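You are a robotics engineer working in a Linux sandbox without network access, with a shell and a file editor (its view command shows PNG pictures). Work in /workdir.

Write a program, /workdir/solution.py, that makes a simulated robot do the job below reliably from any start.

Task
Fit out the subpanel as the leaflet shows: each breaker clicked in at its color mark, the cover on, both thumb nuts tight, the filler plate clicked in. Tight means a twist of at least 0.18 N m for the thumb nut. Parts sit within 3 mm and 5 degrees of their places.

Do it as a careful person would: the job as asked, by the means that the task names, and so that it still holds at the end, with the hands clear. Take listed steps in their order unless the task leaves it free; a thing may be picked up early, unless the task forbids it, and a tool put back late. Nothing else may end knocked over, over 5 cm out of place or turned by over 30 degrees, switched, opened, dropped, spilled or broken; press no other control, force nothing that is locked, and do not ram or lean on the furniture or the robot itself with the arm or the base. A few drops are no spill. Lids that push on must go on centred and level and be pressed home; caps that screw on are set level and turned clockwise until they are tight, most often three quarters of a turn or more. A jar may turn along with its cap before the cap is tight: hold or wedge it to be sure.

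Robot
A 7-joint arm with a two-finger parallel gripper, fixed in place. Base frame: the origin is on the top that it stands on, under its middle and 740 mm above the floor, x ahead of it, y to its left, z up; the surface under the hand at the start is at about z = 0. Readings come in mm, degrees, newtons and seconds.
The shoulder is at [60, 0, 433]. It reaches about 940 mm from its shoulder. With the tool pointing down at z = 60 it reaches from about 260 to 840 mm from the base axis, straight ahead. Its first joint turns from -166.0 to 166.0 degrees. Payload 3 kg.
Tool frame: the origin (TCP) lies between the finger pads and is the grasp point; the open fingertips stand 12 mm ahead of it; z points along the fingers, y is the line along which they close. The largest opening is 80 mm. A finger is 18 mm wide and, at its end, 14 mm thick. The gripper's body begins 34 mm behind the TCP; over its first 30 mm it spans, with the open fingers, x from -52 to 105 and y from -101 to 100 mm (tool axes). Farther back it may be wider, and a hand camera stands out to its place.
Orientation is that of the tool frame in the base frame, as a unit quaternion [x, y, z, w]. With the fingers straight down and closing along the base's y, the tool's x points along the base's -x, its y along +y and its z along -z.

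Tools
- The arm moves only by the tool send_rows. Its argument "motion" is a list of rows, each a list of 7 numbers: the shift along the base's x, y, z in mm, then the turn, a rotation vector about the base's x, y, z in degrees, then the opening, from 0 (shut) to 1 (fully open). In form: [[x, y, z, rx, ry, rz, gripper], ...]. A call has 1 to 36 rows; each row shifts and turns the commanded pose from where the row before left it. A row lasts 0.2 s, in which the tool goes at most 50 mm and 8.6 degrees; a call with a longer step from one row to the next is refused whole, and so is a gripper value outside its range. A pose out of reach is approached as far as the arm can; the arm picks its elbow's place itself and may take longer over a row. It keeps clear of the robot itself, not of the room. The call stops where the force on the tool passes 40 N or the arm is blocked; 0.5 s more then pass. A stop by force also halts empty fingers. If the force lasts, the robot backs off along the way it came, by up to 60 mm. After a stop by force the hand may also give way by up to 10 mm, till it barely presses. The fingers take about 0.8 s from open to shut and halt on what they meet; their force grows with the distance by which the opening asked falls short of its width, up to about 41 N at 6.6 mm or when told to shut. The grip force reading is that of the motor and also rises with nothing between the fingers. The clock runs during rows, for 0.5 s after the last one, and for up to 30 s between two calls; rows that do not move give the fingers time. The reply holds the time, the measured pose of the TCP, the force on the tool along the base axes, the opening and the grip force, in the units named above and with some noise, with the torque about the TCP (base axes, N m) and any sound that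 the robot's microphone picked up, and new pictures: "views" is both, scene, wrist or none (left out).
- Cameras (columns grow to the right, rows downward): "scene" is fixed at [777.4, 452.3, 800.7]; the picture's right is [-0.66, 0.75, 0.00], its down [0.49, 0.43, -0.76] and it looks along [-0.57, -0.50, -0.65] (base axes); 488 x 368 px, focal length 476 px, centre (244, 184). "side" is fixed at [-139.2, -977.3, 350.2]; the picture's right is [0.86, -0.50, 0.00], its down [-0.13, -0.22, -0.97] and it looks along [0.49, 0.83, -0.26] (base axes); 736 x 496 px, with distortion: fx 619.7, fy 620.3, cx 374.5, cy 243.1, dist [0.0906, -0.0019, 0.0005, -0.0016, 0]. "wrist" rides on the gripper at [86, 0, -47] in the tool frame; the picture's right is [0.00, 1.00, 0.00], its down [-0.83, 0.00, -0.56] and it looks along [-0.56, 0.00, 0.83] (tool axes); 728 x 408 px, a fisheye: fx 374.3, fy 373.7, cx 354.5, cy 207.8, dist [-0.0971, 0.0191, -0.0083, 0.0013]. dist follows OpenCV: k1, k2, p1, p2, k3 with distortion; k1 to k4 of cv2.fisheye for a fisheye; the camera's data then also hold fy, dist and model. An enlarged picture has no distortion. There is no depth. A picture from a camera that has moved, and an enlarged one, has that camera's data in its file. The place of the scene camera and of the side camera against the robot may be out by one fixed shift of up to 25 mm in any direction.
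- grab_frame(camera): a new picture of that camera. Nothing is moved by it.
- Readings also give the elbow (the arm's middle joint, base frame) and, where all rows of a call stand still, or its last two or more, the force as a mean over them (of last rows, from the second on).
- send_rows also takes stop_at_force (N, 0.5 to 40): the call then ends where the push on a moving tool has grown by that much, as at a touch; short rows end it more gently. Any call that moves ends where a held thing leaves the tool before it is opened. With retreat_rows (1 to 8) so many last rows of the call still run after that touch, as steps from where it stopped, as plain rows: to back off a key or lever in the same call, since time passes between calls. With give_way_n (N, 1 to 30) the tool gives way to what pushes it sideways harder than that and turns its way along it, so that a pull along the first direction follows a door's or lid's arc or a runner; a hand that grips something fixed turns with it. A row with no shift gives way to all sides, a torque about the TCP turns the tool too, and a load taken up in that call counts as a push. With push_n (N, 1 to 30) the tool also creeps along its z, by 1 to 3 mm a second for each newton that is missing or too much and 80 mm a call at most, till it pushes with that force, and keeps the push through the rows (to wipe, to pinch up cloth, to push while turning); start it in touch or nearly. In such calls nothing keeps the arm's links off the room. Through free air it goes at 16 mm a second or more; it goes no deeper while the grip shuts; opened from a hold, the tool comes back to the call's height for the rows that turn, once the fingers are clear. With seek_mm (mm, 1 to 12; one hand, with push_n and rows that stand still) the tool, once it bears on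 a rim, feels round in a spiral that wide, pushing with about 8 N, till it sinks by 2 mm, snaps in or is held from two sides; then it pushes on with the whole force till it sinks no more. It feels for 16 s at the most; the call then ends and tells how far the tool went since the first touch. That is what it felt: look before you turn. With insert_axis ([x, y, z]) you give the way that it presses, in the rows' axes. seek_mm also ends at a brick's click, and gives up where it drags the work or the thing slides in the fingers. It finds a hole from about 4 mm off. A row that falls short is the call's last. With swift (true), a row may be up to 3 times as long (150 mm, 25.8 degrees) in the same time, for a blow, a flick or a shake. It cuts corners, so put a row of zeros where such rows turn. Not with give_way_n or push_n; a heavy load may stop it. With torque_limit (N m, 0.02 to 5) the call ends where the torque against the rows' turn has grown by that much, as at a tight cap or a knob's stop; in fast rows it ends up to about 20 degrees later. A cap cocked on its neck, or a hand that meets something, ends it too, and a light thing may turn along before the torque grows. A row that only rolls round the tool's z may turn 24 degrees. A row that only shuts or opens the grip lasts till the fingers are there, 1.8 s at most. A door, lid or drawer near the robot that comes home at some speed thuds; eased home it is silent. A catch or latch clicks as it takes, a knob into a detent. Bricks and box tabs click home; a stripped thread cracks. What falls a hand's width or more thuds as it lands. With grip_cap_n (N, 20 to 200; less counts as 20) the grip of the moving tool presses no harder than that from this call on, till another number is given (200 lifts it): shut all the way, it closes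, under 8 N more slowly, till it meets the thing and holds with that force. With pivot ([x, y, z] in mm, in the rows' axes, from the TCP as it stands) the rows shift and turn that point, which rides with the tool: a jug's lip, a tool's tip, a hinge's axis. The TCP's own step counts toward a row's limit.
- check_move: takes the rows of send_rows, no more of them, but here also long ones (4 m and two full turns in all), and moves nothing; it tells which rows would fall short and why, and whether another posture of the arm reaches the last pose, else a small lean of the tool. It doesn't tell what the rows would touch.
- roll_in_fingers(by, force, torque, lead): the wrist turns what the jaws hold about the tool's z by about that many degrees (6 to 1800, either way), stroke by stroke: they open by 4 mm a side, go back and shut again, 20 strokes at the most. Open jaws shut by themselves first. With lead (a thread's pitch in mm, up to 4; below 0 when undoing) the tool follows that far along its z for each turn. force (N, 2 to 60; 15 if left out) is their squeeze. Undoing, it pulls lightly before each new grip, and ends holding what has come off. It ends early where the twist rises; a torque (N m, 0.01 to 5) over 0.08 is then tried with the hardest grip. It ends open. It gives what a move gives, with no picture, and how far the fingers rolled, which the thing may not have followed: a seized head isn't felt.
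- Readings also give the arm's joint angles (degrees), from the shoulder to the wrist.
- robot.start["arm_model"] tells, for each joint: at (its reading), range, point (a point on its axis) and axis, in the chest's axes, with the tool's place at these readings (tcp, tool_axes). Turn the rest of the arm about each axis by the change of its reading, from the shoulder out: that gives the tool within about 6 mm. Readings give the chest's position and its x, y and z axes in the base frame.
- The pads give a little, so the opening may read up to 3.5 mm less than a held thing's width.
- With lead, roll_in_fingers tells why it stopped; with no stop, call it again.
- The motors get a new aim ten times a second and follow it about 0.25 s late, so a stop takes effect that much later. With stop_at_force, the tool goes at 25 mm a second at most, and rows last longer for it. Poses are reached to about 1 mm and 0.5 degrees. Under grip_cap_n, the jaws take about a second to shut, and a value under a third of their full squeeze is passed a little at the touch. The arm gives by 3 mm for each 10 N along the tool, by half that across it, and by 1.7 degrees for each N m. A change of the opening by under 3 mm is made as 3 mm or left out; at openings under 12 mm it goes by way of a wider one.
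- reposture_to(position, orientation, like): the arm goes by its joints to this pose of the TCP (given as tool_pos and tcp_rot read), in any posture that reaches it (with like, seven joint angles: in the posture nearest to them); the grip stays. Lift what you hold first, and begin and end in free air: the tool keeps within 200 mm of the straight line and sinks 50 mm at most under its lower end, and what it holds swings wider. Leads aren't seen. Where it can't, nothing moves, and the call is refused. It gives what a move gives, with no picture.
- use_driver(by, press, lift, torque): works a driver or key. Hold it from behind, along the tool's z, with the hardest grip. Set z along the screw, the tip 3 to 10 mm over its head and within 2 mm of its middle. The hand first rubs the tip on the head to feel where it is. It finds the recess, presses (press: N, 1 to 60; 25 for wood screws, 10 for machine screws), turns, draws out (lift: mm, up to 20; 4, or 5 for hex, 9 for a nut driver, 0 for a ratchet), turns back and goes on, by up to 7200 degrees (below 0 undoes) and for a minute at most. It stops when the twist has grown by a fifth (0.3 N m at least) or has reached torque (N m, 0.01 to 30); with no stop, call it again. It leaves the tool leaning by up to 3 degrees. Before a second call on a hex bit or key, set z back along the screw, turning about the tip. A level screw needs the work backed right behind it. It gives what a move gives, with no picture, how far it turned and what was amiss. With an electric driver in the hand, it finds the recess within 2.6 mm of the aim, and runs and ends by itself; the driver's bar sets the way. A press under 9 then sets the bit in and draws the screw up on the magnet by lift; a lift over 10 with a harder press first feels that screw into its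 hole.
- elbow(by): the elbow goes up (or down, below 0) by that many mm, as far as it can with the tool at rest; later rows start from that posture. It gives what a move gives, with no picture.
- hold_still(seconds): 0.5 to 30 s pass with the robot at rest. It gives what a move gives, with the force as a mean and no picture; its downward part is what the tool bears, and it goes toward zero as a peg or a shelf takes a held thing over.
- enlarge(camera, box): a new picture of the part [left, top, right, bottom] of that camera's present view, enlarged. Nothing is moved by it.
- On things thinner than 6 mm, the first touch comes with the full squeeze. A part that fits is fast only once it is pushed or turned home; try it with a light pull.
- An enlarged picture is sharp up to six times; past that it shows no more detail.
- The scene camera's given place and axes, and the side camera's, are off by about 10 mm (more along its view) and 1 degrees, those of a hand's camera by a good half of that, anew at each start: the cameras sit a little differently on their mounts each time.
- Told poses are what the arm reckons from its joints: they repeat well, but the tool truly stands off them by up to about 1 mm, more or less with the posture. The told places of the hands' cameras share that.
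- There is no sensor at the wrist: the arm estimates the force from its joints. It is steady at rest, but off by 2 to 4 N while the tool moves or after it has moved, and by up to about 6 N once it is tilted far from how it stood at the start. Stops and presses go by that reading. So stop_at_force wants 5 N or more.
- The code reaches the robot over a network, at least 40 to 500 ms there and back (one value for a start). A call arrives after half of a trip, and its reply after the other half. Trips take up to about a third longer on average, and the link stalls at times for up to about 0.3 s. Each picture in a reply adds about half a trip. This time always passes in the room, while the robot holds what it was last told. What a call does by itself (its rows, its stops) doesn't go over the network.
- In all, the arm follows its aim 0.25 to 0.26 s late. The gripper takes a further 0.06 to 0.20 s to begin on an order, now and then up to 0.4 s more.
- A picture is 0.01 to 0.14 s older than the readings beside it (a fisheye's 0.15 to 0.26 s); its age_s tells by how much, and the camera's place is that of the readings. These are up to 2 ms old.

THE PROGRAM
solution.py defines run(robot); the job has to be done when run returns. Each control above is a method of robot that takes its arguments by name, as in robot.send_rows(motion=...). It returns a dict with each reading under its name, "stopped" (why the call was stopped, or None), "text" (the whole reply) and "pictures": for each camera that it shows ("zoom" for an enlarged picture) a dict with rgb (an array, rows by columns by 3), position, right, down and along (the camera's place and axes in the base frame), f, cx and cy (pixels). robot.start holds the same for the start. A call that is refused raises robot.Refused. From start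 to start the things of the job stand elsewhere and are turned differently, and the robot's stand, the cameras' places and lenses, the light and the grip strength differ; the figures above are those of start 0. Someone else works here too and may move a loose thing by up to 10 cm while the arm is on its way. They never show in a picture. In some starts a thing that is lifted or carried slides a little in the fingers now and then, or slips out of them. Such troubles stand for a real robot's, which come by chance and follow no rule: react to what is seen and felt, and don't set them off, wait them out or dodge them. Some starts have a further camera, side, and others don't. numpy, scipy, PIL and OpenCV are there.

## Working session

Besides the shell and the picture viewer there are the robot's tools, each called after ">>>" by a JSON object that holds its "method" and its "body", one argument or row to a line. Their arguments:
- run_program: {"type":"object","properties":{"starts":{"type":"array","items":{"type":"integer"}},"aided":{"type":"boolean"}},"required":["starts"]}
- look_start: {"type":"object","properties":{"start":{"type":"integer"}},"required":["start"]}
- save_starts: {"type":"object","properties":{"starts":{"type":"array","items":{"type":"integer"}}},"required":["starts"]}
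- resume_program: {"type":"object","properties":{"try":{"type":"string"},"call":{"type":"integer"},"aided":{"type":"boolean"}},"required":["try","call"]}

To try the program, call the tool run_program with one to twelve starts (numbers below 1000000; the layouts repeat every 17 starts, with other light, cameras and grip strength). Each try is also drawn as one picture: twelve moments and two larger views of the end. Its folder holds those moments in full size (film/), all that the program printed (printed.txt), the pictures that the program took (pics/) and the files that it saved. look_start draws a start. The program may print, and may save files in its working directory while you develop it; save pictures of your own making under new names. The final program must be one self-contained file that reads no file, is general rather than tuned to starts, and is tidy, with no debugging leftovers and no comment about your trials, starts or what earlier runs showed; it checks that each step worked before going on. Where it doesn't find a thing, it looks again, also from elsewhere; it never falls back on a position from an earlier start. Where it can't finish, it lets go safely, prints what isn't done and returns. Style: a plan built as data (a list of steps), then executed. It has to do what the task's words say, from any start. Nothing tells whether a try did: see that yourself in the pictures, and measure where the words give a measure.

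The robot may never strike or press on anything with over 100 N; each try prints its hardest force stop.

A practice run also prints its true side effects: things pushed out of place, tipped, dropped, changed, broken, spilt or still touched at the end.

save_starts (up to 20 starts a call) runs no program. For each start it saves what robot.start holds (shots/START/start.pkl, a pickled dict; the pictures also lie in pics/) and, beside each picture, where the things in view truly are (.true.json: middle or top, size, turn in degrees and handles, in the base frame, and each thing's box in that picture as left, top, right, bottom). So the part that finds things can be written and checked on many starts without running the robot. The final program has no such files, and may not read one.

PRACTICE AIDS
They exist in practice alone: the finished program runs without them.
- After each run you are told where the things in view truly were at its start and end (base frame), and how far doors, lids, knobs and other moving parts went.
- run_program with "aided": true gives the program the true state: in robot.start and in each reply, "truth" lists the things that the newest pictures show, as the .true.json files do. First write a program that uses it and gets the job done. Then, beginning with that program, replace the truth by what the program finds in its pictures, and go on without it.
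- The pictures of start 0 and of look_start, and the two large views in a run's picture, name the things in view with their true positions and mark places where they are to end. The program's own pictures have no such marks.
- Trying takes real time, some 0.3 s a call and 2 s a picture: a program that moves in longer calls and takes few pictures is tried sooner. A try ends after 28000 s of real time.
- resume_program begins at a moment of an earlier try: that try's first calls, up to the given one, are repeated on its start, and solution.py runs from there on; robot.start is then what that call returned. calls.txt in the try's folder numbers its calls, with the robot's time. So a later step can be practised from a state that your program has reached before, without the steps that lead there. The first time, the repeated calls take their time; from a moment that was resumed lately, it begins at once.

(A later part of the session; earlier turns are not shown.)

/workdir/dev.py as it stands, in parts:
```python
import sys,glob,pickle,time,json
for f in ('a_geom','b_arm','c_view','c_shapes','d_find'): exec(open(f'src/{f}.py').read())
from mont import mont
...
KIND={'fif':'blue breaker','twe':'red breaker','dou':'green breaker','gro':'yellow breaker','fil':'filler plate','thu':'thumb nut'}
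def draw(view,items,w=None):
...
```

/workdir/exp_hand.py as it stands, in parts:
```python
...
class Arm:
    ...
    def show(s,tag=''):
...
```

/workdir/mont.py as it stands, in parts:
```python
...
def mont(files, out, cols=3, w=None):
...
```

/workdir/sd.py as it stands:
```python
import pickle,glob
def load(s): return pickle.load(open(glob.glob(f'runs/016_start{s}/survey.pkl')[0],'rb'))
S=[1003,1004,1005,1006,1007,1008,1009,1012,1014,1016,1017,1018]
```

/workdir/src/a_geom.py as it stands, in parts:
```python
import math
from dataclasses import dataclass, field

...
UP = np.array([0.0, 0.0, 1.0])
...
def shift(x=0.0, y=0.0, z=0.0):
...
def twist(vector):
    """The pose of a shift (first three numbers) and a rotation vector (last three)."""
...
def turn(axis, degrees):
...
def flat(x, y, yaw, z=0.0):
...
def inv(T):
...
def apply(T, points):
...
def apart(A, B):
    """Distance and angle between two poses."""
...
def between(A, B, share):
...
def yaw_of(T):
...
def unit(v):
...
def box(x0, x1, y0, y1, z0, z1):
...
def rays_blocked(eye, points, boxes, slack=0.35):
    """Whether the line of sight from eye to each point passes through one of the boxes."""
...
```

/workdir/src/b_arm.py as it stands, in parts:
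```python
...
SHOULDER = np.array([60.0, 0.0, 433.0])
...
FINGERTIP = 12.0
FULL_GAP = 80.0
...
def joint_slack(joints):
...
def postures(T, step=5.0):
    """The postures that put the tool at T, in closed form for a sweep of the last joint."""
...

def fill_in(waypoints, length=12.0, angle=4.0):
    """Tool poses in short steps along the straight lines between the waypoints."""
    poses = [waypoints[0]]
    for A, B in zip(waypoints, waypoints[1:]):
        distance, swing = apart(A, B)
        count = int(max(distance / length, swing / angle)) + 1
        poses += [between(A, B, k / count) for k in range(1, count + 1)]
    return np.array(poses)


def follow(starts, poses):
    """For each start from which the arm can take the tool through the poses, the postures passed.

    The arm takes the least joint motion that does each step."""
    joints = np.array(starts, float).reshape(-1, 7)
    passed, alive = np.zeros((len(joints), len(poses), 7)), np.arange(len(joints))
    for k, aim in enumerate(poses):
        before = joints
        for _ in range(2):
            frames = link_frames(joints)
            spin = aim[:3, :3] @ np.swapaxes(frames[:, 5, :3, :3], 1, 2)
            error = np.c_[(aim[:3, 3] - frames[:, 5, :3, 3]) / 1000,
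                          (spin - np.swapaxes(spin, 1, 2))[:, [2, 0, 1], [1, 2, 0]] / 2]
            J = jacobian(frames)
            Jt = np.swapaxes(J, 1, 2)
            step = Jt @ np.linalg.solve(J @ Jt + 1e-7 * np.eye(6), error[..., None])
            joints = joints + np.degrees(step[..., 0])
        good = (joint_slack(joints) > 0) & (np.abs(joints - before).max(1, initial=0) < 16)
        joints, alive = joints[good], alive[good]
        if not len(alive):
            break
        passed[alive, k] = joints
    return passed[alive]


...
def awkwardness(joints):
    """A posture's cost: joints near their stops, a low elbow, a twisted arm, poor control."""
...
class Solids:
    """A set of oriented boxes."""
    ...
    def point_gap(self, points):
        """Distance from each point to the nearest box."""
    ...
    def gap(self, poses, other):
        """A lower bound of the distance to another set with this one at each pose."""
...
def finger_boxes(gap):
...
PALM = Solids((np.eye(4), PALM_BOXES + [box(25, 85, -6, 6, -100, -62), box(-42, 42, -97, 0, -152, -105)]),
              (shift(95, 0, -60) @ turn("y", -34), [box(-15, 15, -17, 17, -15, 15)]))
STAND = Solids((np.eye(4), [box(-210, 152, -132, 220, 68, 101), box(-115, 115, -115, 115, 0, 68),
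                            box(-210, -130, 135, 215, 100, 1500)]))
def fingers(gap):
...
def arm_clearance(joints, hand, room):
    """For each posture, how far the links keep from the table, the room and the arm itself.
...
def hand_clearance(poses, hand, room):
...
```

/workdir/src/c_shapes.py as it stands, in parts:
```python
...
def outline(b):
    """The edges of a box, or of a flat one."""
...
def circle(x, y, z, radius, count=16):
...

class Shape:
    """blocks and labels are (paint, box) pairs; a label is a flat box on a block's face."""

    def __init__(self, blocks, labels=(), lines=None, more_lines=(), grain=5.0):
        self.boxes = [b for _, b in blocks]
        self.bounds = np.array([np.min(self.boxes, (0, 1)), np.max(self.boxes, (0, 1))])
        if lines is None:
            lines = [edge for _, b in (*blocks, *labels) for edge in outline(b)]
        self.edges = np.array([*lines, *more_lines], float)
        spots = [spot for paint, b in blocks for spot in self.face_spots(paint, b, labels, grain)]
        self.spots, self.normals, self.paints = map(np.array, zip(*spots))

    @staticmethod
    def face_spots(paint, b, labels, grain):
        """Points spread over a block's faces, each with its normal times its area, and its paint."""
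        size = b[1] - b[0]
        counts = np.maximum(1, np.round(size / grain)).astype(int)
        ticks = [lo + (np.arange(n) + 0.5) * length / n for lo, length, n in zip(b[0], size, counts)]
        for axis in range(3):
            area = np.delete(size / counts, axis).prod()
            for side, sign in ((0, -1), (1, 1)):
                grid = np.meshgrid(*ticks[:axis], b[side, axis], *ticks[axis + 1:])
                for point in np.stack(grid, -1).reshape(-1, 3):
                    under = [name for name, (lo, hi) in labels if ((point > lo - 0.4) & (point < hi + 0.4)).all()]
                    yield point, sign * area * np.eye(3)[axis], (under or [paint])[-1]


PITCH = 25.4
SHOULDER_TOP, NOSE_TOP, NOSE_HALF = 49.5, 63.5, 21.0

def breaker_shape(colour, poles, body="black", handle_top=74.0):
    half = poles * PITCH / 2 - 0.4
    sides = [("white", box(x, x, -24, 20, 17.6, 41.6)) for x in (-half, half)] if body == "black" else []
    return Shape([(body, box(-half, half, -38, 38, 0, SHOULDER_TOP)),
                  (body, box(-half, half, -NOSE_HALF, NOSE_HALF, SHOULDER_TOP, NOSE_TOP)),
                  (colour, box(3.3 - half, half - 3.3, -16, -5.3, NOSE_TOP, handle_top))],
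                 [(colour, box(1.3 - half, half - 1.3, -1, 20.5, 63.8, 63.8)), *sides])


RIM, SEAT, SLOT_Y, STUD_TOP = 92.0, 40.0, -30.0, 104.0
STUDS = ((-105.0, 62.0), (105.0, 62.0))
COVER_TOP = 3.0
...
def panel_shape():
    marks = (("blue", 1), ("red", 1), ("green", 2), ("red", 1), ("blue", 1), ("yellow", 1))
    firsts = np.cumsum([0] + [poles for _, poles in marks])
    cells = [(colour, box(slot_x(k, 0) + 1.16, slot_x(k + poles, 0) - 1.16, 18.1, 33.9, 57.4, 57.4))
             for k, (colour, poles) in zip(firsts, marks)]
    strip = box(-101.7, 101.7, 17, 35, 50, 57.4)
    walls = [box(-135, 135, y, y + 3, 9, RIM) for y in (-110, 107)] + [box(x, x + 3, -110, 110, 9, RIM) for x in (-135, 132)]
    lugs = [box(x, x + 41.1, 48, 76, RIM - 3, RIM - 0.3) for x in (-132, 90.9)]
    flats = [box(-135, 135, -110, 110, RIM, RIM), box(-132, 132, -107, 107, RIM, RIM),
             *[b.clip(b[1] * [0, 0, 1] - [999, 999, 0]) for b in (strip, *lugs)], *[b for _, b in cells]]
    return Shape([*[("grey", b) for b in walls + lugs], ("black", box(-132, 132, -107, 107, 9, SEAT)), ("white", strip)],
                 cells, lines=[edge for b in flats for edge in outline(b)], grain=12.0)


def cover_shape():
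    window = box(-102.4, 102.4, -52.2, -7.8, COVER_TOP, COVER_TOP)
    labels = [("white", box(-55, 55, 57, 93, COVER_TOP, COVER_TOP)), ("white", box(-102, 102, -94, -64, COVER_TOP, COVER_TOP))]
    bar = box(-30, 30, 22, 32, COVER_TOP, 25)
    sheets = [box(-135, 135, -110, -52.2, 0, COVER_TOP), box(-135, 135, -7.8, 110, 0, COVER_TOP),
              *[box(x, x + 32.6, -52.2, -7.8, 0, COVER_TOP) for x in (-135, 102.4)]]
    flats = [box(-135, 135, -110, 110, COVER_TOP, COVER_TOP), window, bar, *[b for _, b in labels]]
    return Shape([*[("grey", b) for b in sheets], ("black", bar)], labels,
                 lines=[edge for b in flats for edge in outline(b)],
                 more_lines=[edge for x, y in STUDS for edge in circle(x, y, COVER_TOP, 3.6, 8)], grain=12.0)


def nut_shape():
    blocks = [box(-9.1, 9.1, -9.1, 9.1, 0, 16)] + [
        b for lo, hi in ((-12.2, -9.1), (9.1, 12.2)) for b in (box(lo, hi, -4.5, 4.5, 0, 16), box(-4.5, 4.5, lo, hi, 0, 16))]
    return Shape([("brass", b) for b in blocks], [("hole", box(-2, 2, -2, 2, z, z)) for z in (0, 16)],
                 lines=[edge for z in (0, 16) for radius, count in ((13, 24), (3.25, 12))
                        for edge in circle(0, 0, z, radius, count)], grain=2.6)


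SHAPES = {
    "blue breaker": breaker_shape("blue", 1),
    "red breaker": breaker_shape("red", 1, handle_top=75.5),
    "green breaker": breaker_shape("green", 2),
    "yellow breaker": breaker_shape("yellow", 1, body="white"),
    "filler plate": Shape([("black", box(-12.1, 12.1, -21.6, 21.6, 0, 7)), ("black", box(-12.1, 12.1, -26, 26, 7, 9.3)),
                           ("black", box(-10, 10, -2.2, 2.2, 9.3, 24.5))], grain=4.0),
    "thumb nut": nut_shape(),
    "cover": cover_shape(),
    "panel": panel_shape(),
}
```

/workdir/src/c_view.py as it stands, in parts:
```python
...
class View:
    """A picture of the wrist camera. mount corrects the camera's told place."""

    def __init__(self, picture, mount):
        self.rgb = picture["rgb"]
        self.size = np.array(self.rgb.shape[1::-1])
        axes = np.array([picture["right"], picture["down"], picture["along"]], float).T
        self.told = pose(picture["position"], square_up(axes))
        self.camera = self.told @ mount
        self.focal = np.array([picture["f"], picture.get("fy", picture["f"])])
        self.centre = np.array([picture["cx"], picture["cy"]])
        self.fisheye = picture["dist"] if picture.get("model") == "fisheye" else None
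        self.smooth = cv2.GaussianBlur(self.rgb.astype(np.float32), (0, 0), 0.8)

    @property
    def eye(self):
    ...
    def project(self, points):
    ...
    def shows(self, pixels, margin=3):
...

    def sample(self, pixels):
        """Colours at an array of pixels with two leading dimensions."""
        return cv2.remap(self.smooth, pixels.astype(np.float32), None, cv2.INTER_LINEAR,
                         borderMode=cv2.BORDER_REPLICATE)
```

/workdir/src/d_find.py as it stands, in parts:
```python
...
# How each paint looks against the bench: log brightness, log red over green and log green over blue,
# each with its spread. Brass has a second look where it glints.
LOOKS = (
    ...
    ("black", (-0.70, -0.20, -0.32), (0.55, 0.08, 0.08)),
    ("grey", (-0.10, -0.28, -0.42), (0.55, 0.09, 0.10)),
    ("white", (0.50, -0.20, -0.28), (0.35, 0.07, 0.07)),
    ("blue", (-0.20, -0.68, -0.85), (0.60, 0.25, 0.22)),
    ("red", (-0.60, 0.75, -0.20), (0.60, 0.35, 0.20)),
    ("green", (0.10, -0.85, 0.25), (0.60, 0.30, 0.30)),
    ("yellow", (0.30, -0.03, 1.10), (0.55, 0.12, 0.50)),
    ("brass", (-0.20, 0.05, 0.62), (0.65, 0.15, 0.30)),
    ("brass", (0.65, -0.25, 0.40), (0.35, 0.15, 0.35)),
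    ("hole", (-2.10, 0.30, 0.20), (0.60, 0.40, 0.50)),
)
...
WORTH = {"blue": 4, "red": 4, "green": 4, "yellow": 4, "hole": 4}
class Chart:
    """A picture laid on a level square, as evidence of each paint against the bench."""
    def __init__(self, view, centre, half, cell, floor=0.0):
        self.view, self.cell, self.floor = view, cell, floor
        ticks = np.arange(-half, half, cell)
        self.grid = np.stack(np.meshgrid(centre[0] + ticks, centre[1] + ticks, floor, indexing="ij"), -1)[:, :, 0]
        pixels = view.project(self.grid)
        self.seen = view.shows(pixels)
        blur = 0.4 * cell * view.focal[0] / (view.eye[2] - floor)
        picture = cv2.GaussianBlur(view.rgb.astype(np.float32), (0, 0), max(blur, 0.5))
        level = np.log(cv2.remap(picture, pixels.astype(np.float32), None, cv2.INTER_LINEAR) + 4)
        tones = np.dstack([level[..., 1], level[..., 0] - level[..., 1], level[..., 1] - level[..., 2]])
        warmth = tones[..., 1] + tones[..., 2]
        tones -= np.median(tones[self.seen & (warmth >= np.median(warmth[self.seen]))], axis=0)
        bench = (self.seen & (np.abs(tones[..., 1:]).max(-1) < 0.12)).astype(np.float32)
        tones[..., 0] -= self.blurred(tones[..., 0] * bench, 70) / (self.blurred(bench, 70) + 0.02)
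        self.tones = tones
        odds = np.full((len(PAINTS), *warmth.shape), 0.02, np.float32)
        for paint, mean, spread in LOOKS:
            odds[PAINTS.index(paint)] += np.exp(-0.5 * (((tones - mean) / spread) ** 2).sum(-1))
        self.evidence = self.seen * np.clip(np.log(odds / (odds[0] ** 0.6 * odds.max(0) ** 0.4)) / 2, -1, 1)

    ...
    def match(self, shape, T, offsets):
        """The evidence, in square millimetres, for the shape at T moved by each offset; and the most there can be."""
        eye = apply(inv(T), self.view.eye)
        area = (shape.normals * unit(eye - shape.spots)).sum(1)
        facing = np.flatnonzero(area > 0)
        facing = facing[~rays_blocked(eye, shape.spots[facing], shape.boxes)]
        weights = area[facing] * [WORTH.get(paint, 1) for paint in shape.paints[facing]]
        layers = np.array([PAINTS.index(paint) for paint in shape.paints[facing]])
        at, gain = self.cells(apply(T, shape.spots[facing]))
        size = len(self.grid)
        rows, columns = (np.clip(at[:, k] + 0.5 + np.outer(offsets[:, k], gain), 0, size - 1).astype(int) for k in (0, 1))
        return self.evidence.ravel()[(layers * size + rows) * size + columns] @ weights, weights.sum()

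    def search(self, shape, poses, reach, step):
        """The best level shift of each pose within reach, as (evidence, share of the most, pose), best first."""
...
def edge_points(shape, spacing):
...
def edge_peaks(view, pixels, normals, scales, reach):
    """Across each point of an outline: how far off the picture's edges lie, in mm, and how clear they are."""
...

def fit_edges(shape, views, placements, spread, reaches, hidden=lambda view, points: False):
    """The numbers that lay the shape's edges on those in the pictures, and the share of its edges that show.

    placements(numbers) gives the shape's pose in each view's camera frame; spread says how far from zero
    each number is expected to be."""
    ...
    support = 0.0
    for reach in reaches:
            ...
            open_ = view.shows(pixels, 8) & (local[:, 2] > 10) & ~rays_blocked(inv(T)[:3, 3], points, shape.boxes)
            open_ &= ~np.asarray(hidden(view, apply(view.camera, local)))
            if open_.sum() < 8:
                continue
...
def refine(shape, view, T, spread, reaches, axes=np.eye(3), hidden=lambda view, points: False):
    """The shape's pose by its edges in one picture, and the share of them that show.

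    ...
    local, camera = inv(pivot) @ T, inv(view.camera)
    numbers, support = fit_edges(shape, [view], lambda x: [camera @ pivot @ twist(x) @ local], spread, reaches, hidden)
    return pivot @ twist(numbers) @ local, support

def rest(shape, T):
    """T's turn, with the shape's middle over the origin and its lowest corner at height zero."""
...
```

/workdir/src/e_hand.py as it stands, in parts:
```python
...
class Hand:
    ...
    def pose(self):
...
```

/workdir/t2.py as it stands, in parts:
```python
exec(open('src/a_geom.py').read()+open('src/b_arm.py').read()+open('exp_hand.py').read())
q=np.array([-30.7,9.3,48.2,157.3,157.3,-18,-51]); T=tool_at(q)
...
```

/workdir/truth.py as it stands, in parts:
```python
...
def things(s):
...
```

View /workdir/v/a.png

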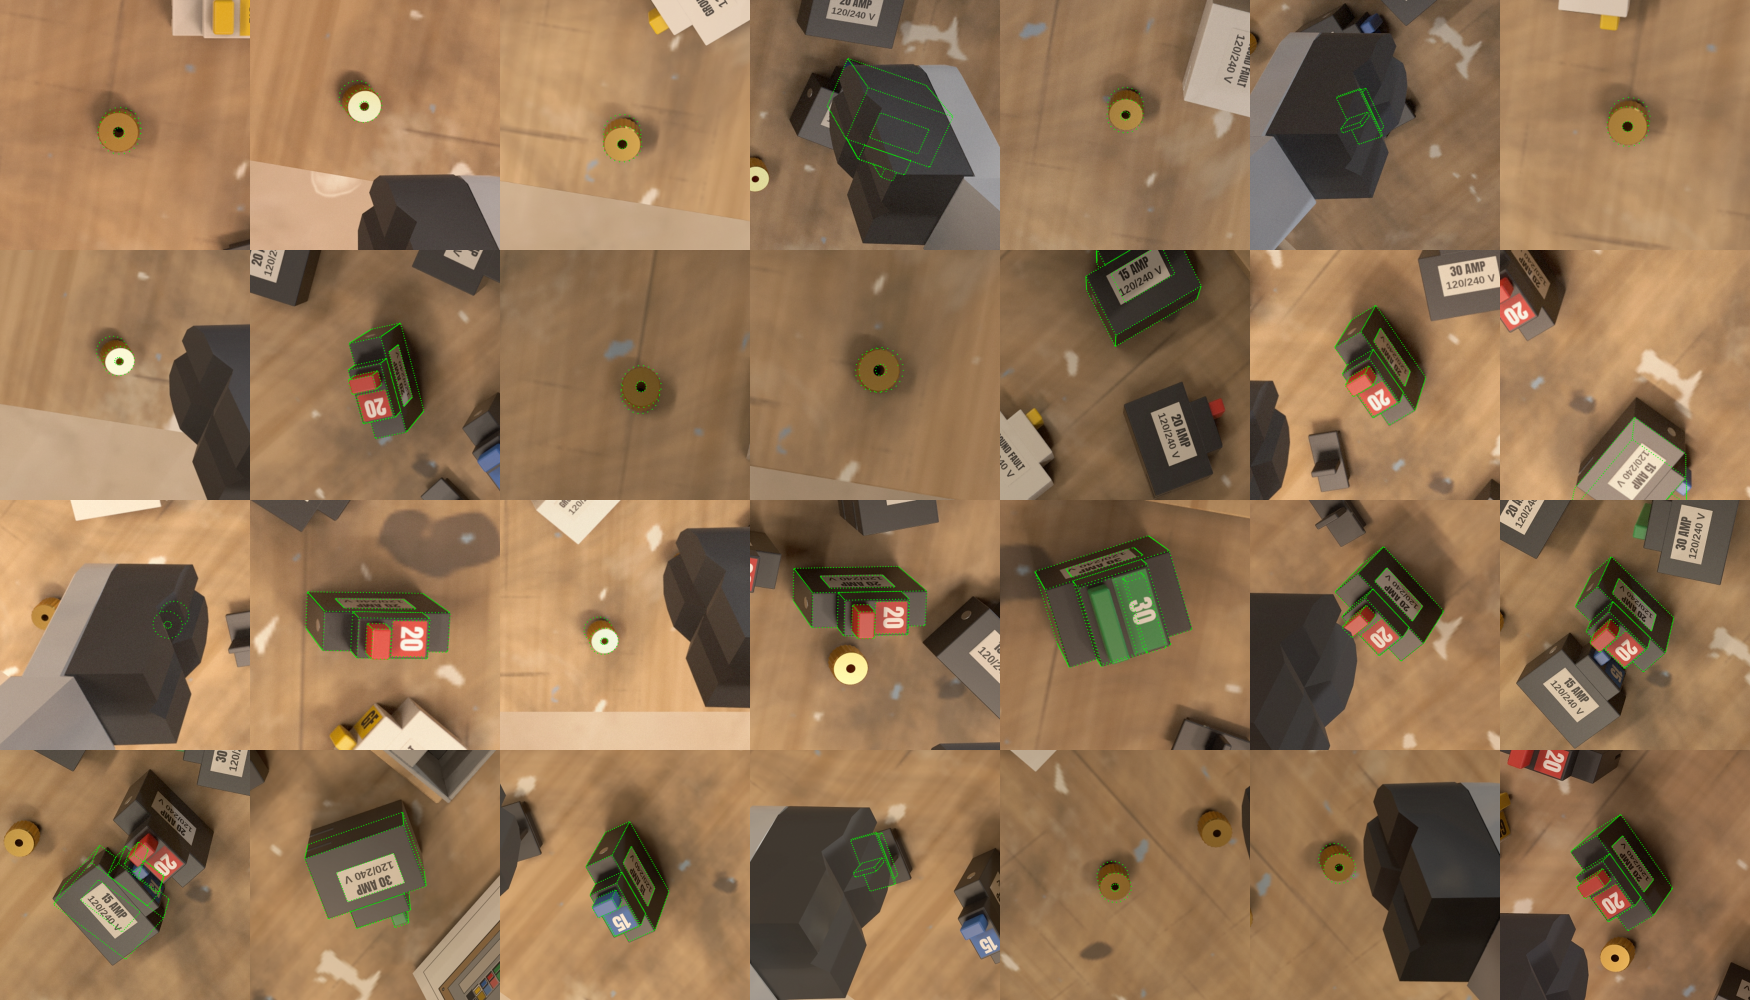

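```bash
cd /workdir && python3 - <<'EOF'
s=open('src/d_find.py').read()
s=s.replace('''# each with its spread. Brass has a second look where it glints.''','''# each with its spread. A paint that looks otherwise in deep shade or in a glint has a second line.''')
s=s.replace('''    ("grey", (-0.10''','''    ("black", (-1.50, -0.05, -0.10), (0.40, 0.15, 0.18)),
    ("paper", (0.00, -0.19, -0.28), (0.60, 0.08, 0.10)),
    ("grey", (-0.10''')
s=s.replace('''    ("red", (-0.60, 0.75, -0.20), (0.60, 0.35, 0.20)),
''','''    ("blue", (0.20, -0.40, -0.62), (0.50, 0.09, 0.10)),
    ("red", (-0.60, 0.80, -0.20), (0.60, 0.30, 0.20)),
    ("red", (0.10, 0.25, -0.26), (0.50, 0.15, 0.08)),
''').replace('''    ("yellow", (0.30''','''    ("green", (0.30, -0.48, -0.05), (0.50, 0.10, 0.12)),
    ("yellow", (0.30''').replace('("hole", (-2.10, 0.30, 0.20), (0.60, 0.40, 0.50))','("hole", (-2.10, 0.40, 0.30), (0.70, 0.50, 0.50))')
s=s.replace("self.seen = view.shows(pixels)\n","self.seen = view.shows(pixels) & ~view.hides(self.grid)\n")
s=s.replace('''        weights = area[facing] * [WORTH.get(paint, 1) for paint in shape.paints[facing]]
''','''        lit = 0.65 + 0.35 * unit(shape.normals[facing]) @ T[2, :3]
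        weights = area[facing] * lit * [WORTH.get(paint, 1) for paint in shape.paints[facing]]
''')
s=s.replace(", hidden=lambda view, points: False):","):").replace("open_ &= ~np.asarray(hidden(view, apply(view.camera, local)))","open_ &= ~view.hides(apply(view.camera, local))").replace("spread, reaches, hidden)","spread, reaches)")
s+='''

def distinct(found, count, distance, angle):
    """The first entries, each ending in a pose, that differ from those before them."""
    kept = []
    for entry in found:
        if all((np.array(apart(entry[-1], other[-1])) > (distance, angle)).any() for other in kept):
            kept.append(entry)
        if len(kept) == count:
            break
    return kept


def locate(shape, chart, poses, reach, lift=0.4):
    """Where the shape shows best, within reach of one of the poses: (evidence, its share, edge support, pose)."""
    step = max(3.0, np.ptp(shape.bounds, axis=0).max() / 14)
    results = []
    for _, _, T in distinct(chart.search(shape, poses, reach, step)[:60], 4, 2 * step, 25):
        middle = pose(apply(T, shape.bounds.mean(0)))
        turned = [middle @ turn("z", angle) @ inv(middle) @ T for angle in np.linspace(-7.5, 7.5, 7)]
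        T = chart.search(shape, turned, step, step / 4)[0][2]
        finest = max(0.7, 0.6 * chart.view.grain(middle[:3, 3]))
        T, support = refine(shape, chart.view, T, [step, step, lift, 0.2, 0.2, 4], np.geomspace(0.6 * step + 1, finest, 3))
        evidence, most = chart.match(shape, T, np.zeros((1, 2)))
        results.append((evidence[0], evidence[0] / most, support, T))
    return max(results, key=lambda result: result[0] * result[2])
'''
open('src/d_find.py','w').write(s)
s=open('src/c_view.py').read()
s=s.replace('''    """A picture of the wrist camera. mount corrects the camera's told place."""

    def __init__(self, picture, mount):''','''    """A picture of the wrist camera.

    mount corrects the camera's told place; screens are (pose, boxes) pairs that hide what is behind them."""

    def __init__(self, picture, mount, screens=()):
        self.screens = list(screens)''')
s=s.replace('''    def sample(self''','''    def hides(self, points):
        hidden = np.zeros(points.shape[:-1], bool)
        for T, boxes in self.screens:
            back = inv(T)
            blocked = rays_blocked(apply(back, self.eye), apply(back, points.reshape(-1, 3)), boxes, slack=-1.5)
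            hidden |= blocked.reshape(hidden.shape)
        return hidden

    def grain(self, point):
        """Millimetres to a pixel at the point."""
        return np.linalg.norm(point - self.eye) / self.focal[0]

    def sample(self''')
open('src/c_view.py','w').write(s)
s=open('src/c_shapes.py').read()
s=s.replace('''    "panel": panel_shape(),
''','''    "panel": panel_shape(),
    "leaflet": Shape([("paper", box(-210, 210, -152, 152, 0, 2))], lines=outline(box(-210, 210, -152, 152, 2, 2)), grain=20.0),
''').replace("((13, 24), (3.25, 12))","((12.3, 24), (3.25, 12))")
open('src/c_shapes.py','w').write(s)
EOF
cat > t7.py <<'EOF'
exec(open('dev.py').read())
from sd import *
ims=[]
for s in S:
    best={}; t0=time.time()
    for a,t,p,tr,T in load(s):
        if t is not None: continue
        v=View(p,np.eye(4),[(T,finger_boxes(80)),(np.eye(4),[box(-200,150,-130,218,70,100)])])
        c=apply(shift(60)@turn('z',a),[430,0,0]); ch=Chart(v,c,900,4.)
        for k,R in (('panel',np.eye(4)),('cover',np.eye(4)),('leaflet',turn('x',60.5))):
            sh=SHAPES[k]; r=locate(sh,ch,[flat(c[0],c[1],y)@rest(sh,R) for y in range(0,360,12)],300,lift=8)
            best.setdefault(k,[]).append((*r,v,a))
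    o=''
    for k,L in best.items():
        L.sort(key=lambda r:-r[1]*r[2]); r=L[0]; o+=f" | {k} {r[3][:3,3].round()} {yaw_of(r[3]):.0f} "+' '.join(f"{x[1]:.2f}/{x[2]:.2f}{'*' if apart(x[3],r[3])[0]<30 else ''}" for x in L[:4])
        ims.append(draw(r[4],[(SHAPES[k],r[3])],300))
    print(s,round(time.time()-t0),o)
mont(ims,'v/a.png',6,300)
EOF
python3 t7.py
```

```text
1003 6  | panel [305. -52.  -2.] -90 0.60/0.42* 0.72/0.28* 0.19/0.27 -0.03/0.21 | cover [279. 274.  -6.] -91 0.86/0.65* 0.85/0.39* 0.44/0.30 0.29/0.22 | leaflet [ 551. -112.  126.] -89 0.86/0.47* 0.79/0.39* 0.57/0.22 0.53/0.22
1004 6  | panel [ 314. -150.    2.] -90 0.78/0.43* 0.52/0.37* 0.48/0.34* 0.03/0.20 | cover [319. 212.   2.] -110 0.79/0.70* 0.81/0.47* 0.69/0.54* 0.09/0.20 | leaflet [ 526. -199.  109.] -90 0.75/0.42* 0.68/0.37 0.47/0.25 0.57/0.17
1005 7  | panel [ 314. -303.   -4.] -90 0.83/0.44* 0.78/0.35* 0.35/0.30 0.04/0.17 | cover [275.  45.  -4.] -92 0.61/0.58* 0.53/0.42* 0.19/0.33 0.15/0.33 | leaflet [ 564. -330.  131.] -93 0.68/0.78* 0.64/0.41* 0.47/0.39 0.60/0.26
1006 6  | panel [ 310. -145.   -8.] -90 0.83/0.37* 0.72/0.32* 0.48/0.33* 0.03/0.15 | cover [288. 193.  -5.] -120 0.77/0.63* 0.76/0.56* 0.65/0.47* 0.14/0.22 | leaflet [ 577. -150.  130.] -93 0.81/0.79* 0.85/0.63* 0.42/0.21 0.46/0.11
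1007 6  | panel [302. 149. -10.] -90 0.80/0.38* 0.73/0.35* 0.56/0.29* -0.18/0.10 | cover [231. 506. -12.] -76 0.83/0.65* 0.78/0.61* 0.25/0.15 -0.33/0.10 | leaflet [586. 150. 123.] -91 0.79/0.74* 0.83/0.66* 0.57/0.19 0.43/0.21
1008 6  | panel [345. 317.  -2.] 0 0.76/0.44* 0.75/0.34* 0.27/0.20* -0.20/0.05 | cover [  0. 341.  -1.] -15 0.66/0.38* 0.18/0.18 -0.21/0.03 -0.33/0.05 | leaflet [190. 663. 127.] 121 0.70/0.33* 0.56/0.27 0.41/0.13 0.39/0.11
1009 6  | panel [ 312. -251.    8.] -90 0.84/0.39* 0.81/0.32* 0.61/0.33* 0.05/0.13 | cover [245. 104.   7.] -89 0.54/0.65* 0.48/0.44* 0.37/0.57* 0.16/0.25 | leaflet [ 548. -272.  122.] -85 0.78/0.36* 0.47/0.40 0.70/0.24* 0.39/0.41
1012 6  | panel [ 303. -301.    7.] -90 0.83/0.36* 0.82/0.29* 0.14/0.21 0.07/0.17 | cover [247.  50.   9.] -84 0.45/0.57* 0.49/0.44* 0.23/0.27 0.23/0.25 | leaflet [ 556. -245.  135.] -88 0.72/0.40* 0.84/0.30* 0.67/0.35 0.49/0.40
1014 6  | panel [347. 301.  14.] 0 0.81/0.41* 0.71/0.33* 0.28/0.21 -0.15/0.04 | cover [ -1. 303.  14.] -12 0.75/0.41* 0.11/0.16 -0.30/0.04 -0.29/0.06 | leaflet [319. 575. 144.] -3 0.59/0.68* 0.49/0.48 0.29/0.17 0.36/0.10
1016 6  | panel [351. 306.   4.] -0 0.82/0.40* 0.78/0.35* 0.39/0.19* -0.19/0.07 | cover [ 47. 303.   4.] 2 0.83/0.48* 0.54/0.38 -0.28/0.04 -0.31/0.07 | leaflet [278. 545. 138.] -78 0.52/0.23* 0.51/0.24 0.51/0.20 0.19/0.20
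1017 6  | panel [ 337. -196.   -5.] 0 0.78/0.41* 0.79/0.35* 0.61/0.31* -0.05/0.12 | cover [  -3. -300.   -1.] -11 0.71/0.51* 0.30/0.33 0.25/0.20 0.09/0.42 | leaflet [456.  51. 137.] 7 0.79/0.64* 0.76/0.19 0.52/0.23 0.54/0.18
1018 6  | panel [355. 251.  -5.] -0 0.86/0.40* 0.81/0.32* 0.74/0.33* -0.16/0.04 | cover [ 27. 297.  -8.] 7 0.78/0.51* 0.30/0.28 -0.05/0.20 -0.29/0.05 | leaflet [451. 524. 134.] 2 0.71/0.67* 0.51/0.24 0.57/0.19 0.31/0.21
```

```bash
cd /workdir && python3 - <<'EOF'
s=open('src/d_find.py').read()
i=s.index('def fit_edges'); j=s.index('def rest(')
s=s[:i]+'''def refine(shape, view, T, spread, reaches, axes=np.eye(3)):
    """The pose near T that lays the shape's edges on the picture's, and the share of them that show.

    spread is the error to expect along and about the axes; reaches say how far to look, round by round."""
    points, directions = edge_points(shape, max(1.5, np.ptp(shape.bounds, axis=0).max() / 70))
    pivot = pose(apply(T, shape.bounds.mean(0)), axes)
    numbers, prior = np.zeros(6), 1 / np.square(spread, dtype=float)

    def placed(x):
        return pivot @ twist(x) @ inv(pivot) @ T

    for reach in reaches:
        now = placed(numbers)
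        world = apply(now, points)
        clear = (view.shows(view.project(world), 8) & ((world - view.eye) @ view.camera[:3, 2] > 10)
                 & ~view.hides(world) & ~rays_blocked(apply(inv(now), view.eye), points, shape.boxes))
        if clear.sum() < 12:
            return T, 0.0
        pixels, scales = view.project(world[clear]), 1 / view.grain(world[clear])
        normals = unit(view.project(apply(now, (points + 0.1 * directions)[clear])) - pixels)[:, ::-1] * [1, -1]
        slopes = np.stack([((view.project(apply(placed(numbers + 0.01 * row), points[clear])) - pixels) * normals).sum(1)
                           for row in np.eye(6)], 1) / scales[:, None] / 0.01
        offsets, clarity = edge_peaks(view, pixels, normals, scales, reach)
        change = np.zeros(6)
        for width in np.geomspace(0.6 * reach, 0.25 * reach, 8):
            pull = clarity * np.exp(-0.5 * ((offsets - (slopes @ change)[:, None]) / width) ** 2)
            total = pull.sum(1)
            wanted, trust = (pull * offsets).sum(1) / (total + 1e-9), total / (total + 0.3)
            weighed = slopes.T * trust / (0.25 + 0.4 * reach) ** 2
            change = np.linalg.solve(weighed @ slopes + np.diag(prior), weighed @ wanted - prior * numbers)
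        numbers = numbers + change
    return placed(numbers), trust.mean()


'''+s[j:]
open('src/d_find.py','w').write(s)
s=open('src/c_view.py').read()
s=s.replace('''    def grain(self, point):
        """Millimetres to a pixel at the point."""
        return np.linalg.norm(point - self.eye) / self.focal[0]''','''    def grain(self, points):
        """Millimetres to a pixel at the points."""
        return np.linalg.norm(points - self.eye, axis=-1) / self.focal[0]''')
open('src/c_view.py','w').write(s)
s=open('src/b_arm.py').read()
s=s.replace("def fill_in(waypoints, length=12.0, angle=4.0):","def fill_in(waypoints, length=20.0, angle=6.0):").replace("initial=0) < 16)","initial=0) < 22)")
open('src/b_arm.py','w').write(s)

s=open('src/c_shapes.py').read()
s=s.replace('''class Shape:
    """blocks and labels are (paint, box) pairs; a label is a flat box on a block's face."""

    def __init__(self, blocks, labels=(), lines=None, more_lines=(), grain=5.0):
        self.boxes = [b for _, b in blocks]
''','''@dataclass
class Pinch:
    """A place for the pads: the axis along which they close, the width there, the point between
    them, and the height of a ledge that the fingers have to stay above."""
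    axis: int
    width: float
    point: tuple
    ledge: float = -math.inf


class Shape:
    """blocks and labels are (paint, box) pairs; a label is a flat box on a block's face.

    extras are boxes to keep clear of that are not looked for; the first pinch is the one for fitting;
    rests are the turns in which the thing lies still, upright first."""

    def __init__(self, blocks, labels=(), lines=None, more_lines=(), extras=(), pinches=(), rests=(), grain=5.0):
        self.boxes = [b for _, b in blocks]
        self.bulk = self.boxes + list(extras)
        self.pinches = pinches
''')
s=s.replace('''        self.spots, self.normals, self.paints = map(np.array, zip(*spots))
''','''        self.spots, self.normals, self.paints = map(np.array, zip(*spots))
        self.rests = [self.resting(T) for T in rests or [np.eye(4)]]

    def resting(self, T):
        """T's turn, with the middle over the origin and the lowest corner at height zero."""
        lowest = min(apply(T, corners(b))[:, 2].min() for b in self.boxes)
        return shift(*-apply(T, self.bounds.mean(0))[:2], -lowest) @ T
''')
s=s.replace('''[(colour, box(1.3 - half, half - 1.3, -1, 20.5, 63.8, 63.8)), *sides])''','''[(colour, box(1.3 - half, half - 1.3, -1, 20.5, 63.8, 63.8)), *sides],
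                 pinches=[Pinch(1, 2 * NOSE_HALF, (0, 0, 56.5), SHOULDER_TOP), Pinch(0, 2 * half, (0, 0, 50)),
                          Pinch(2, NOSE_TOP, (0, 10, NOSE_TOP / 2)),
                          *[Pinch(2, SHOULDER_TOP, (0, y, SHOULDER_TOP / 2)) for y in (-33, 33)]],
                 rests=ALL_SIDES)''')
s=s.replace('''PITCH = 25.4
''','''ALL_SIDES = [np.eye(4), turn("y", 90), turn("y", -90), turn("x", 90), turn("x", -90)]
PITCH = 25.4
''')
s=s.replace('''cells, lines=[edge for b in flats for edge in outline(b)], grain=12.0)''','''cells, lines=[edge for b in flats for edge in outline(b)], grain=12.0,
                 extras=[box(-160, 160, -135, 135, 0, 9), *[box(x - 3, x + 3, y - 3, y + 3, RIM, STUD_TOP) for x, y in STUDS]])''')
s=s.replace('''circle(x, y, COVER_TOP, 3.6, 8)], grain=12.0)''','''circle(x, y, COVER_TOP, 3.6, 8)],
                 pinches=[Pinch(1, 10, (0, 27, 17), COVER_TOP)], grain=12.0)''')
s=s.replace('''for edge in circle(0, 0, z, radius, count)], grain=2.6)''','''for edge in circle(0, 0, z, radius, count)],
                 pinches=[Pinch(1, 25, (0, 0, 15))], grain=2.6)''')
s=s.replace('''box(-10, 10, -2.2, 2.2, 9.3, 24.5))], grain=4.0),''','''box(-10, 10, -2.2, 2.2, 9.3, 24.5))],
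                          pinches=[Pinch(1, 4.4, (0, 0, 18), 10.5), Pinch(0, 24.2, (0, 0, 8))],
                          rests=ALL_SIDES[:3], grain=4.0),''')
s=s.replace('''lines=outline(box(-210, 210, -152, 152, 2, 2)), grain=20.0),''','''lines=outline(box(-210, 210, -152, 152, 2, 2)),
                     extras=[box(-210, 210, -152, 60, -175, 0)], rests=[turn("x", 60.5)], grain=20.0),''')
open('src/c_shapes.py','w').write(s)
s=open('src/d_find.py').read()
i=s.index('def rest('); j=s.index('def distinct')
open('src/d_find.py','w').write(s[:i]+s[j:])
EOF
cat > src/f_plan.py <<'EOF'


# --------------------------------------------------------------------------
# What stands on the bench, and how a thing can be carried across it
# --------------------------------------------------------------------------

@dataclass(eq=False)
class Thing:
    kind: str
    pose: np.ndarray
    fitted: bool = False

    @property
    def shape(self):
        return SHAPES[self.kind]

    @property
    def middle(self):
        return apply(self.pose, self.shape.bounds.mean(0))

    @property
    def corners(self):
        return apply(self.pose, corners(self.shape.bounds))


class Bench:
    def __init__(self):
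        self.things = []
        self.firm = np.zeros((0, 2))

    def add(self, thing):
        """Notes a thing, and that there is bench under it."""
        self.things.append(thing)
        feet = thing.corners[thing.corners[:, 2] < 12, :2]
        self.firm = np.concatenate([self.firm, feet])

    def all(self, kind):
        return [thing for thing in self.things if thing.kind == kind]

    def screens(self, without=None):
        return [(thing.pose, thing.shape.boxes) for thing in self.things if thing is not without]

    def room(self, without=None):
        """All that the arm has to keep clear of, the unseen space round the work included."""
        stand = corners(box(-200, 200, -200, 200, 0, 0))[:, :2]
        ring = cv2.convexHull(np.concatenate([self.firm, stand]).astype(np.float32))[:, 0]
        fence = []
        for angle in range(0, 360, 30):
            outward = turn("z", angle)
            fence.append((outward @ shift((ring @ outward[:2, 0]).max() + 250), [box(0, 400, -1200, 1200, 0, UNSEEN_TOP)]))
        return STAND + Solids(*fence, *[(t.pose, t.shape.bulk) for t in self.things if t is not without])

    def free_spots(self, without):
        """Points of bare bench, with the clear space round each."""
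        ring = cv2.convexHull(self.firm.astype(np.float32))
        ticks = np.arange(-900, 901, 25.0)
        points = np.array([(x, y, 5.0) for x in ticks for y in ticks if cv2.pointPolygonTest(ring, (x, y), True) > 12])
        room = self.room(without)
        space = np.minimum(room.point_gap(points), room.point_gap(points + 65 * UP))
        return points[:, :2], space


UNSEEN_TOP = 470.0


@dataclass(eq=False)
class Grip:
    hold: np.ndarray  # the tool in the thing's frame
    width: float
    fitting: bool
    cost: float

    @property
    def opening(self):
        return min(max(self.width + 14, 24), FULL_GAP)


@dataclass(eq=False)
class Leg:
    """One carry: the grip, the posture at the perch, the tool's way through the air and the thing's goal."""
    grip: Grip
    posture: np.ndarray
    way: list
    goal: np.ndarray
    cost: float
    final: bool = False


def perch_over(G):
    """Where the hand waits and looks before it goes to G."""
    back = G @ shift(z=-70)
    return shift(z=max(0, 135 - back[2, 3])) @ back


def approach(G):
    return [perch_over(G), G @ shift(z=-28), G]


def grips(shape, T):
    """The ways to close the fingers on a thing at T."""
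    down = -T[2, :3]
    floor = Solids((T, shape.boxes)).lowest(np.eye(4)[None])[0] - T[2, 3]
    own = Solids((np.eye(4), shape.boxes))
    tips = corners(box(-9, 9, 0, 0, 0, FINGERTIP))
    for rank, pinch in enumerate(shape.pinches):
        axis = np.eye(3)[pinch.axis]
        if abs(axis @ down) > 0.45:
            continue
        for tilt in (0, 22, -22, 27, -27, 35, -35, 43, -43):
            z = twist(np.r_[0, 0, 0, tilt * axis])[:3, :3] @ unit(down - (axis @ down) * axis)
            for y in (axis, -axis):
                hold = pose(pinch.point, np.array([np.cross(y, z), y, z]).T)
                hold[2, 3] += max(0, pinch.ledge + 0.9 - apply(hold, tips)[:, 2].min())
                hold[:3, 3] -= down * max(0, floor + 1.8 + (apply(hold, tips) @ down).max())
                holds = np.array([shift(z=extra) @ hold for extra in (0, 1, 2)])
                clear = (PALM + fingers(pinch.width + 2)).gap(holds, own) > 0.5
                if clear.any():
                    yield Grip(holds[clear.argmax()], pinch.width, rank == 0 and z[2] < -0.999, abs(tilt) / 4 + 2 * rank)


def yaw_and_slope(T):
    """The heading of the tool's closing line, and the tool's turn once that heading is taken out."""
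    yaw = math.degrees(math.atan2(-T[0, 1], T[1, 1]))
    return yaw, turn("z", -yaw) @ pose(turn=T[:3, :3])


def sweeps(A, B):
    """Level ways from A to B round the arm's foot, each with a cost, cheapest first."""
    (yaw_a, slope_a), (yaw_b, slope_b) = yaw_and_slope(A), yaw_and_slope(B)
    a, b = (complex(*(T[:2, 3] - SHOULDER[:2])) for T in (A, B))
    swing = np.angle(b / a)
    roll = (yaw_b - yaw_a - math.degrees(swing) + 180) % 360 - 180
    shares = np.linspace(0, 1, 9)
    for extra in sorted((0, -360, 360), key=lambda k: abs(roll + k)):
        if abs(roll + extra) > 260:
            break
        for detour, radial in enumerate((shares, 1 - (1 - shares) ** 3, shares ** 3)):
            points = (abs(a) + radial * (abs(b) - abs(a))) * np.exp(1j * (np.angle(a) + shares * swing))
            yield abs(roll + extra) / 25 + 2 * detour, [
                flat(SHOULDER[0] + p.real, SHOULDER[1] + p.imag, yaw_a + s * (math.degrees(swing) + roll + extra),
                     A[2, 3] + s * (B[2, 3] - A[2, 3])) @ between(slope_a, slope_b, s) for p, s in zip(points, shares)]


class Planner:
    """Finds the next carry that brings a thing to its place, by way of the bench if it has to be taken anew."""

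    def __init__(self, bench, thing, places, banned=()):
        self.bench, self.thing, self.shape, self.places = bench, thing, thing.shape, places
        self.room = bench.room(without=thing)
        self.banned = banned
        self.known = {}

    def stances(self, T, hand, spare):
        """The postures for a tool pose that keep clear of everything."""
        found = postures(T, 7.0)
        found = found[joint_slack(found) > 2 + spare]
        return found[arm_clearance(found, hand, self.room) > 20 + spare] if len(found) else found

    def hand_fits(self, G, grip, spare):
        poses = fill_in(approach(G), 12)
        jaws = fingers(grip.opening)
        return (jaws.lowest(poses).min() > 1 and jaws.gap(poses, self.room).min() > 2.5 + spare
                and hand_clearance(poses, PALM, self.room).min() > 6 + spare)

    def holds(self, T, spare):
        """The grips that the arm can take on the thing at T."""
        key = T.tobytes(), spare
        if key not in self.known:
            options = list(grips(self.shape, T))
            if self.thing.kind == "thumb nut":
                options = [replace(grip, hold=turn("z", yaw) @ grip.hold) for grip in options for yaw in range(0, 180, 30)]
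            self.known[key] = sorted((grip for grip in options if self.hand_fits(T @ grip.hold, grip, spare)
                                      and len(self.stances(T @ grip.hold, PALM, spare))), key=lambda grip: grip.cost)
        return self.known[key]

    def ways(self, G, T, load, spare):
        """Ways through the air from over G to over T that keep the hand and its load clear."""
        drops = [X[2, 3] - load.lowest(X[None])[0] for X in (G, T)]
        outward = np.r_[unit(G[:2, 3] - SHOULDER[:2]), 0]
        carried = load + PALM
        for height in (45, 90, 104, 116, 128, 150):
            if height < T[2, 3] - drops[1] + 16:
                continue
            for sidestep in (0, 35, 70):
                low = pose(sidestep * outward + 16 * UP) @ G
                A, B = shift(z=height + drops[0] - low[2, 3]) @ low, shift(z=height + drops[1] - T[2, 3]) @ T
                if carried.gap(fill_in([low, A]), STAND).min() > 8:
                    break
            rise = [shift(z=16) @ G, low] if sidestep else []
            for cost, sweep in sweeps(A, B):
                poses = fill_in(sweep)
                if carried.gap(poses, self.room).min() > 10 + spare and load.lowest(poses).min() > 15:
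                    yield cost + height / 30, rise + sweep

    def connect(self, start, goal, final, spare=0.0):
        """A good carry of the thing from one pose to another, or None."""
        legs = []
        for grip in self.holds(start, spare):
            G, T = start @ grip.hold, goal @ grip.hold
            if (final and not grip.fitting) or T[2, 2] > -0.33 or (legs and grip.cost > legs[0].grip.cost + 5):
                continue
            load = Solids((inv(grip.hold), self.shape.boxes))
            if not final and not self.hand_fits(T, grip, 4):
                continue
            ends = self.stances(T, PALM + load, spare)
            for cost, way in islice(self.ways(G, T, load, spare), 5 if len(ends) else 0):
                paths = follow(ends, fill_in([T, *way[::-1], G, *approach(G)[-2::-1]]))
                paths = paths[joint_slack(paths).min(1, initial=99) > 2 + spare]
                costs = awkwardness(paths[:, ::3]).max(1, initial=0) + cost + grip.cost
                for k in np.argsort(costs)[:8]:
                    if (all(np.abs(paths[k, -1] - other).max() > 25 for other in self.banned)
                            and arm_clearance(paths[k, ::2], PALM + load, self.room).min() > 18 + spare):
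                        legs.append(Leg(grip, paths[k, -1], way, goal, costs[k], final))
                        break
                else:
                    continue
                break
        return min(legs, key=lambda leg: leg.cost, default=None)

    def finish(self, start, spare=0.0):
        legs = [self.connect(start, place, True, spare) for place in self.places]
        return min(filter(None, legs), key=lambda leg: leg.cost, default=None)

    def stops(self, rests):
        """Poses on bare bench, the handiest first."""
        points, space = self.bench.free_spots(self.thing)
        reach = np.linalg.norm(points - SHOULDER[:2], axis=1)
        target = self.places[0][:2, 3]
        liked = np.clip(np.linalg.norm(target - SHOULDER[:2]) + 50, 290, 450)
        cost = np.abs(reach - liked) + np.linalg.norm(points - target, axis=1) / 4 - np.minimum(space, 110)
        radius = np.linalg.norm(np.ptp(self.shape.bounds, axis=0)[:2]) / 2
        usable = np.flatnonzero((space > radius + 8) & (reach > 215) & (reach < 680))
        chosen = []
        for k in usable[np.argsort(cost[usable])]:
            if all(np.linalg.norm(points[k] - other) > 65 for other in chosen):
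                chosen.append(points[k])
        yaws = [0] if self.thing.kind == "thumb nut" else range(0, 360, 30)
        return [[flat(x, y, yaw) @ rest for rest in rests for yaw in yaws] for x, y in chosen[:14]]

    def first_leg(self):
        here = self.thing.pose
        leg = self.finish(here)
        if leg or not self.holds(here, 0.0):
            return leg
        stages = []
        for poses in self.stops(self.shape.rests[:1]):
            good = [stage for stage in poses if self.finish(stage, 2.0)]
            stages += good
            legs = [leg for leg in (self.connect(here, stage, False) for stage in good) if leg]
            if legs:
                return min(legs, key=lambda leg: leg.cost)
            if len(stages) > 24:
                break
        same_side = max(self.shape.rests, key=lambda rest: rest[2, :3] @ here[2, :3])
        for poses in self.stops([same_side, self.shape.rests[0]]):
            for halfway in poses:
                leg = self.connect(here, halfway, False)
                if leg and any(self.connect(halfway, stage, False, 2.0) for stage in stages):
                    return leg
        return None
EOF
sed -i 's/^from dataclasses import dataclass, field/from dataclasses import dataclass, replace\nfrom itertools import islice/' src/a_geom.py
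sed -i "s/'d_find')/'d_find','f_plan')/" dev.py
cat > t8.py <<'EOF'
exec(open('dev.py').read())
from truth import things
from sd import *
# panel and leaflet poses for every layout, true poses for the rest
P={0:(310,-50,-90),1:(311,-150,-90),2:(310,-303,-90),3:(310,-150,-90),4:(305,150,-90),5:(350,315,0),6:(310,-250,-90),9:(303,-295,-90),11:(345,305,0),13:(350,305,0),14:(348,-196,0),15:(345,255,0)}
L={0:(572,-111,-89),1:(546,-199,-90),4:(606,150,-91),11:(325,600,-3),14:(465,71,7)}
out={}
for s in range(17):
    T=things(s); d=pickle.load(open(f'shots/{s}/start.pkl','rb')); print(s,d['chest position'],end=' ')
    if s not in P:
        v=View(d['pictures']['scene'],np.eye(4)); ch=Chart(v,(330,-100),600,4.); sh=SHAPES['panel']
        r=locate(sh,ch,[flat(330,-100,y) for y in range(0,360,12)],300,8); P[s]=(*r[3][:2,3],yaw_of(r[3])); print(np.round(P[s]),r[1:3],end='')
    items=[('panel',flat(*P[s]))]
    for (n,c),t in T.items():
        if 'leaf' in n: L[s]=(c[0],c[1],t['yaw'])
        elif 'cover' in n: items.append(('cover',flat(c[0],c[1],t['yaw'])))
        elif n[:3] in KIND:
            k=KIND[n[:3]]; sh=SHAPES[k]
            if t['tilt']<45: items.append((k,flat(c[0],c[1],t['yaw'])))
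            else: items.append((k,flat(c[0],c[1],t['yaw'])@sh.rests[1+(int(c[0])%2)]))
    if s not in L: L[s]=(*apply(flat(*P[s]),[0,262,0])[:2],P[s][2])
    items.append(('leaflet',flat(*L[s])@shift(0,-20)@SHAPES['leaflet'].rests[0])); out[s]=items; print()
# true lying poses from the survey zooms
for s in S:
    for a,t,p,_,_ in load(s):
        if t is None or t['name'][:3] not in KIND or t['tilt']<45: continue
        k=KIND[t['name'][:3]]; v=View(p,np.eye(4)); c=np.array(t['centre']); sh=SHAPES[k]
        r=locate(sh,Chart(v,c,100,1.5),[flat(c[0],c[1],y)@R for R in sh.rests[1:3] for y in range(0,360,15)],20,6)
        side=1 if r[3][2,0]<0 else 2; y=yaw_of(r[3]@inv(sh.rests[side]))
        if r[2]>.3:
            for i,(kk,T) in enumerate(out[s%17]):
                if kk==k and np.linalg.norm(apply(T,sh.bounds.mean(0))-c)<10: out[s%17][i]=(k,flat(c[0],c[1],y)@sh.rests[side])
            if s<1006: print(t['yaw'],side,round(y))
pickle.dump(out,open('layouts.pkl','wb'))
EOF
python3 t8.py
```

```text
0 [-0.0, -0.1, 432.8] 
1 [-0.1, 0.0, 433.1] 
2 [-0.1, -0.0, 433.1] 
3 [-0.1, 0.1, 433.0] 
4 [0.1, -0.0, 432.9] 
5 [0.0, 0.0, 433.1] 
6 [-0.0, -0.3, 432.9] 
7 [0.1, 0.1, 433.0] [ 331. -141.  -90.] (np.float64(0.4762324180695045), np.float64(0.40622286468136054))
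8 [-0.2, -0.0, 433.2] [ 344. -111.  -89.] (np.float64(0.3544734054624498), np.float64(0.4641854829655472))
9 [0.0, 0.1, 433.1] 
10 [-0.3, -0.1, 432.9] [305. -56. -88.] (np.float64(0.6976941727561231), np.float64(0.3901196098153207))
11 [-0.1, 0.2, 432.9] 
12 [0.1, -0.0, 432.9] [345.  11. -90.] (np.float64(0.4577671098525864), np.float64(0.4689715777551335))
13 [-0.0, -0.0, 432.9] 
14 [0.1, -0.1, 433.1] 
15 [0.0, -0.0, 433.1] 
16 [-0.0, -0.1, 432.9] [ 306. -220.  -89.] (np.float64(0.29347713424650024), np.float64(0.36600232076403344))
-93.0 2 55
164.0 2 -48
-10.0 2 137
42.0 2 -171
-45.0 2 104
-105.0 2 42
120.0 2 -93
-61.0 2 86
122.0 2 -90
28.0 2 175
166.0 2 -46
```

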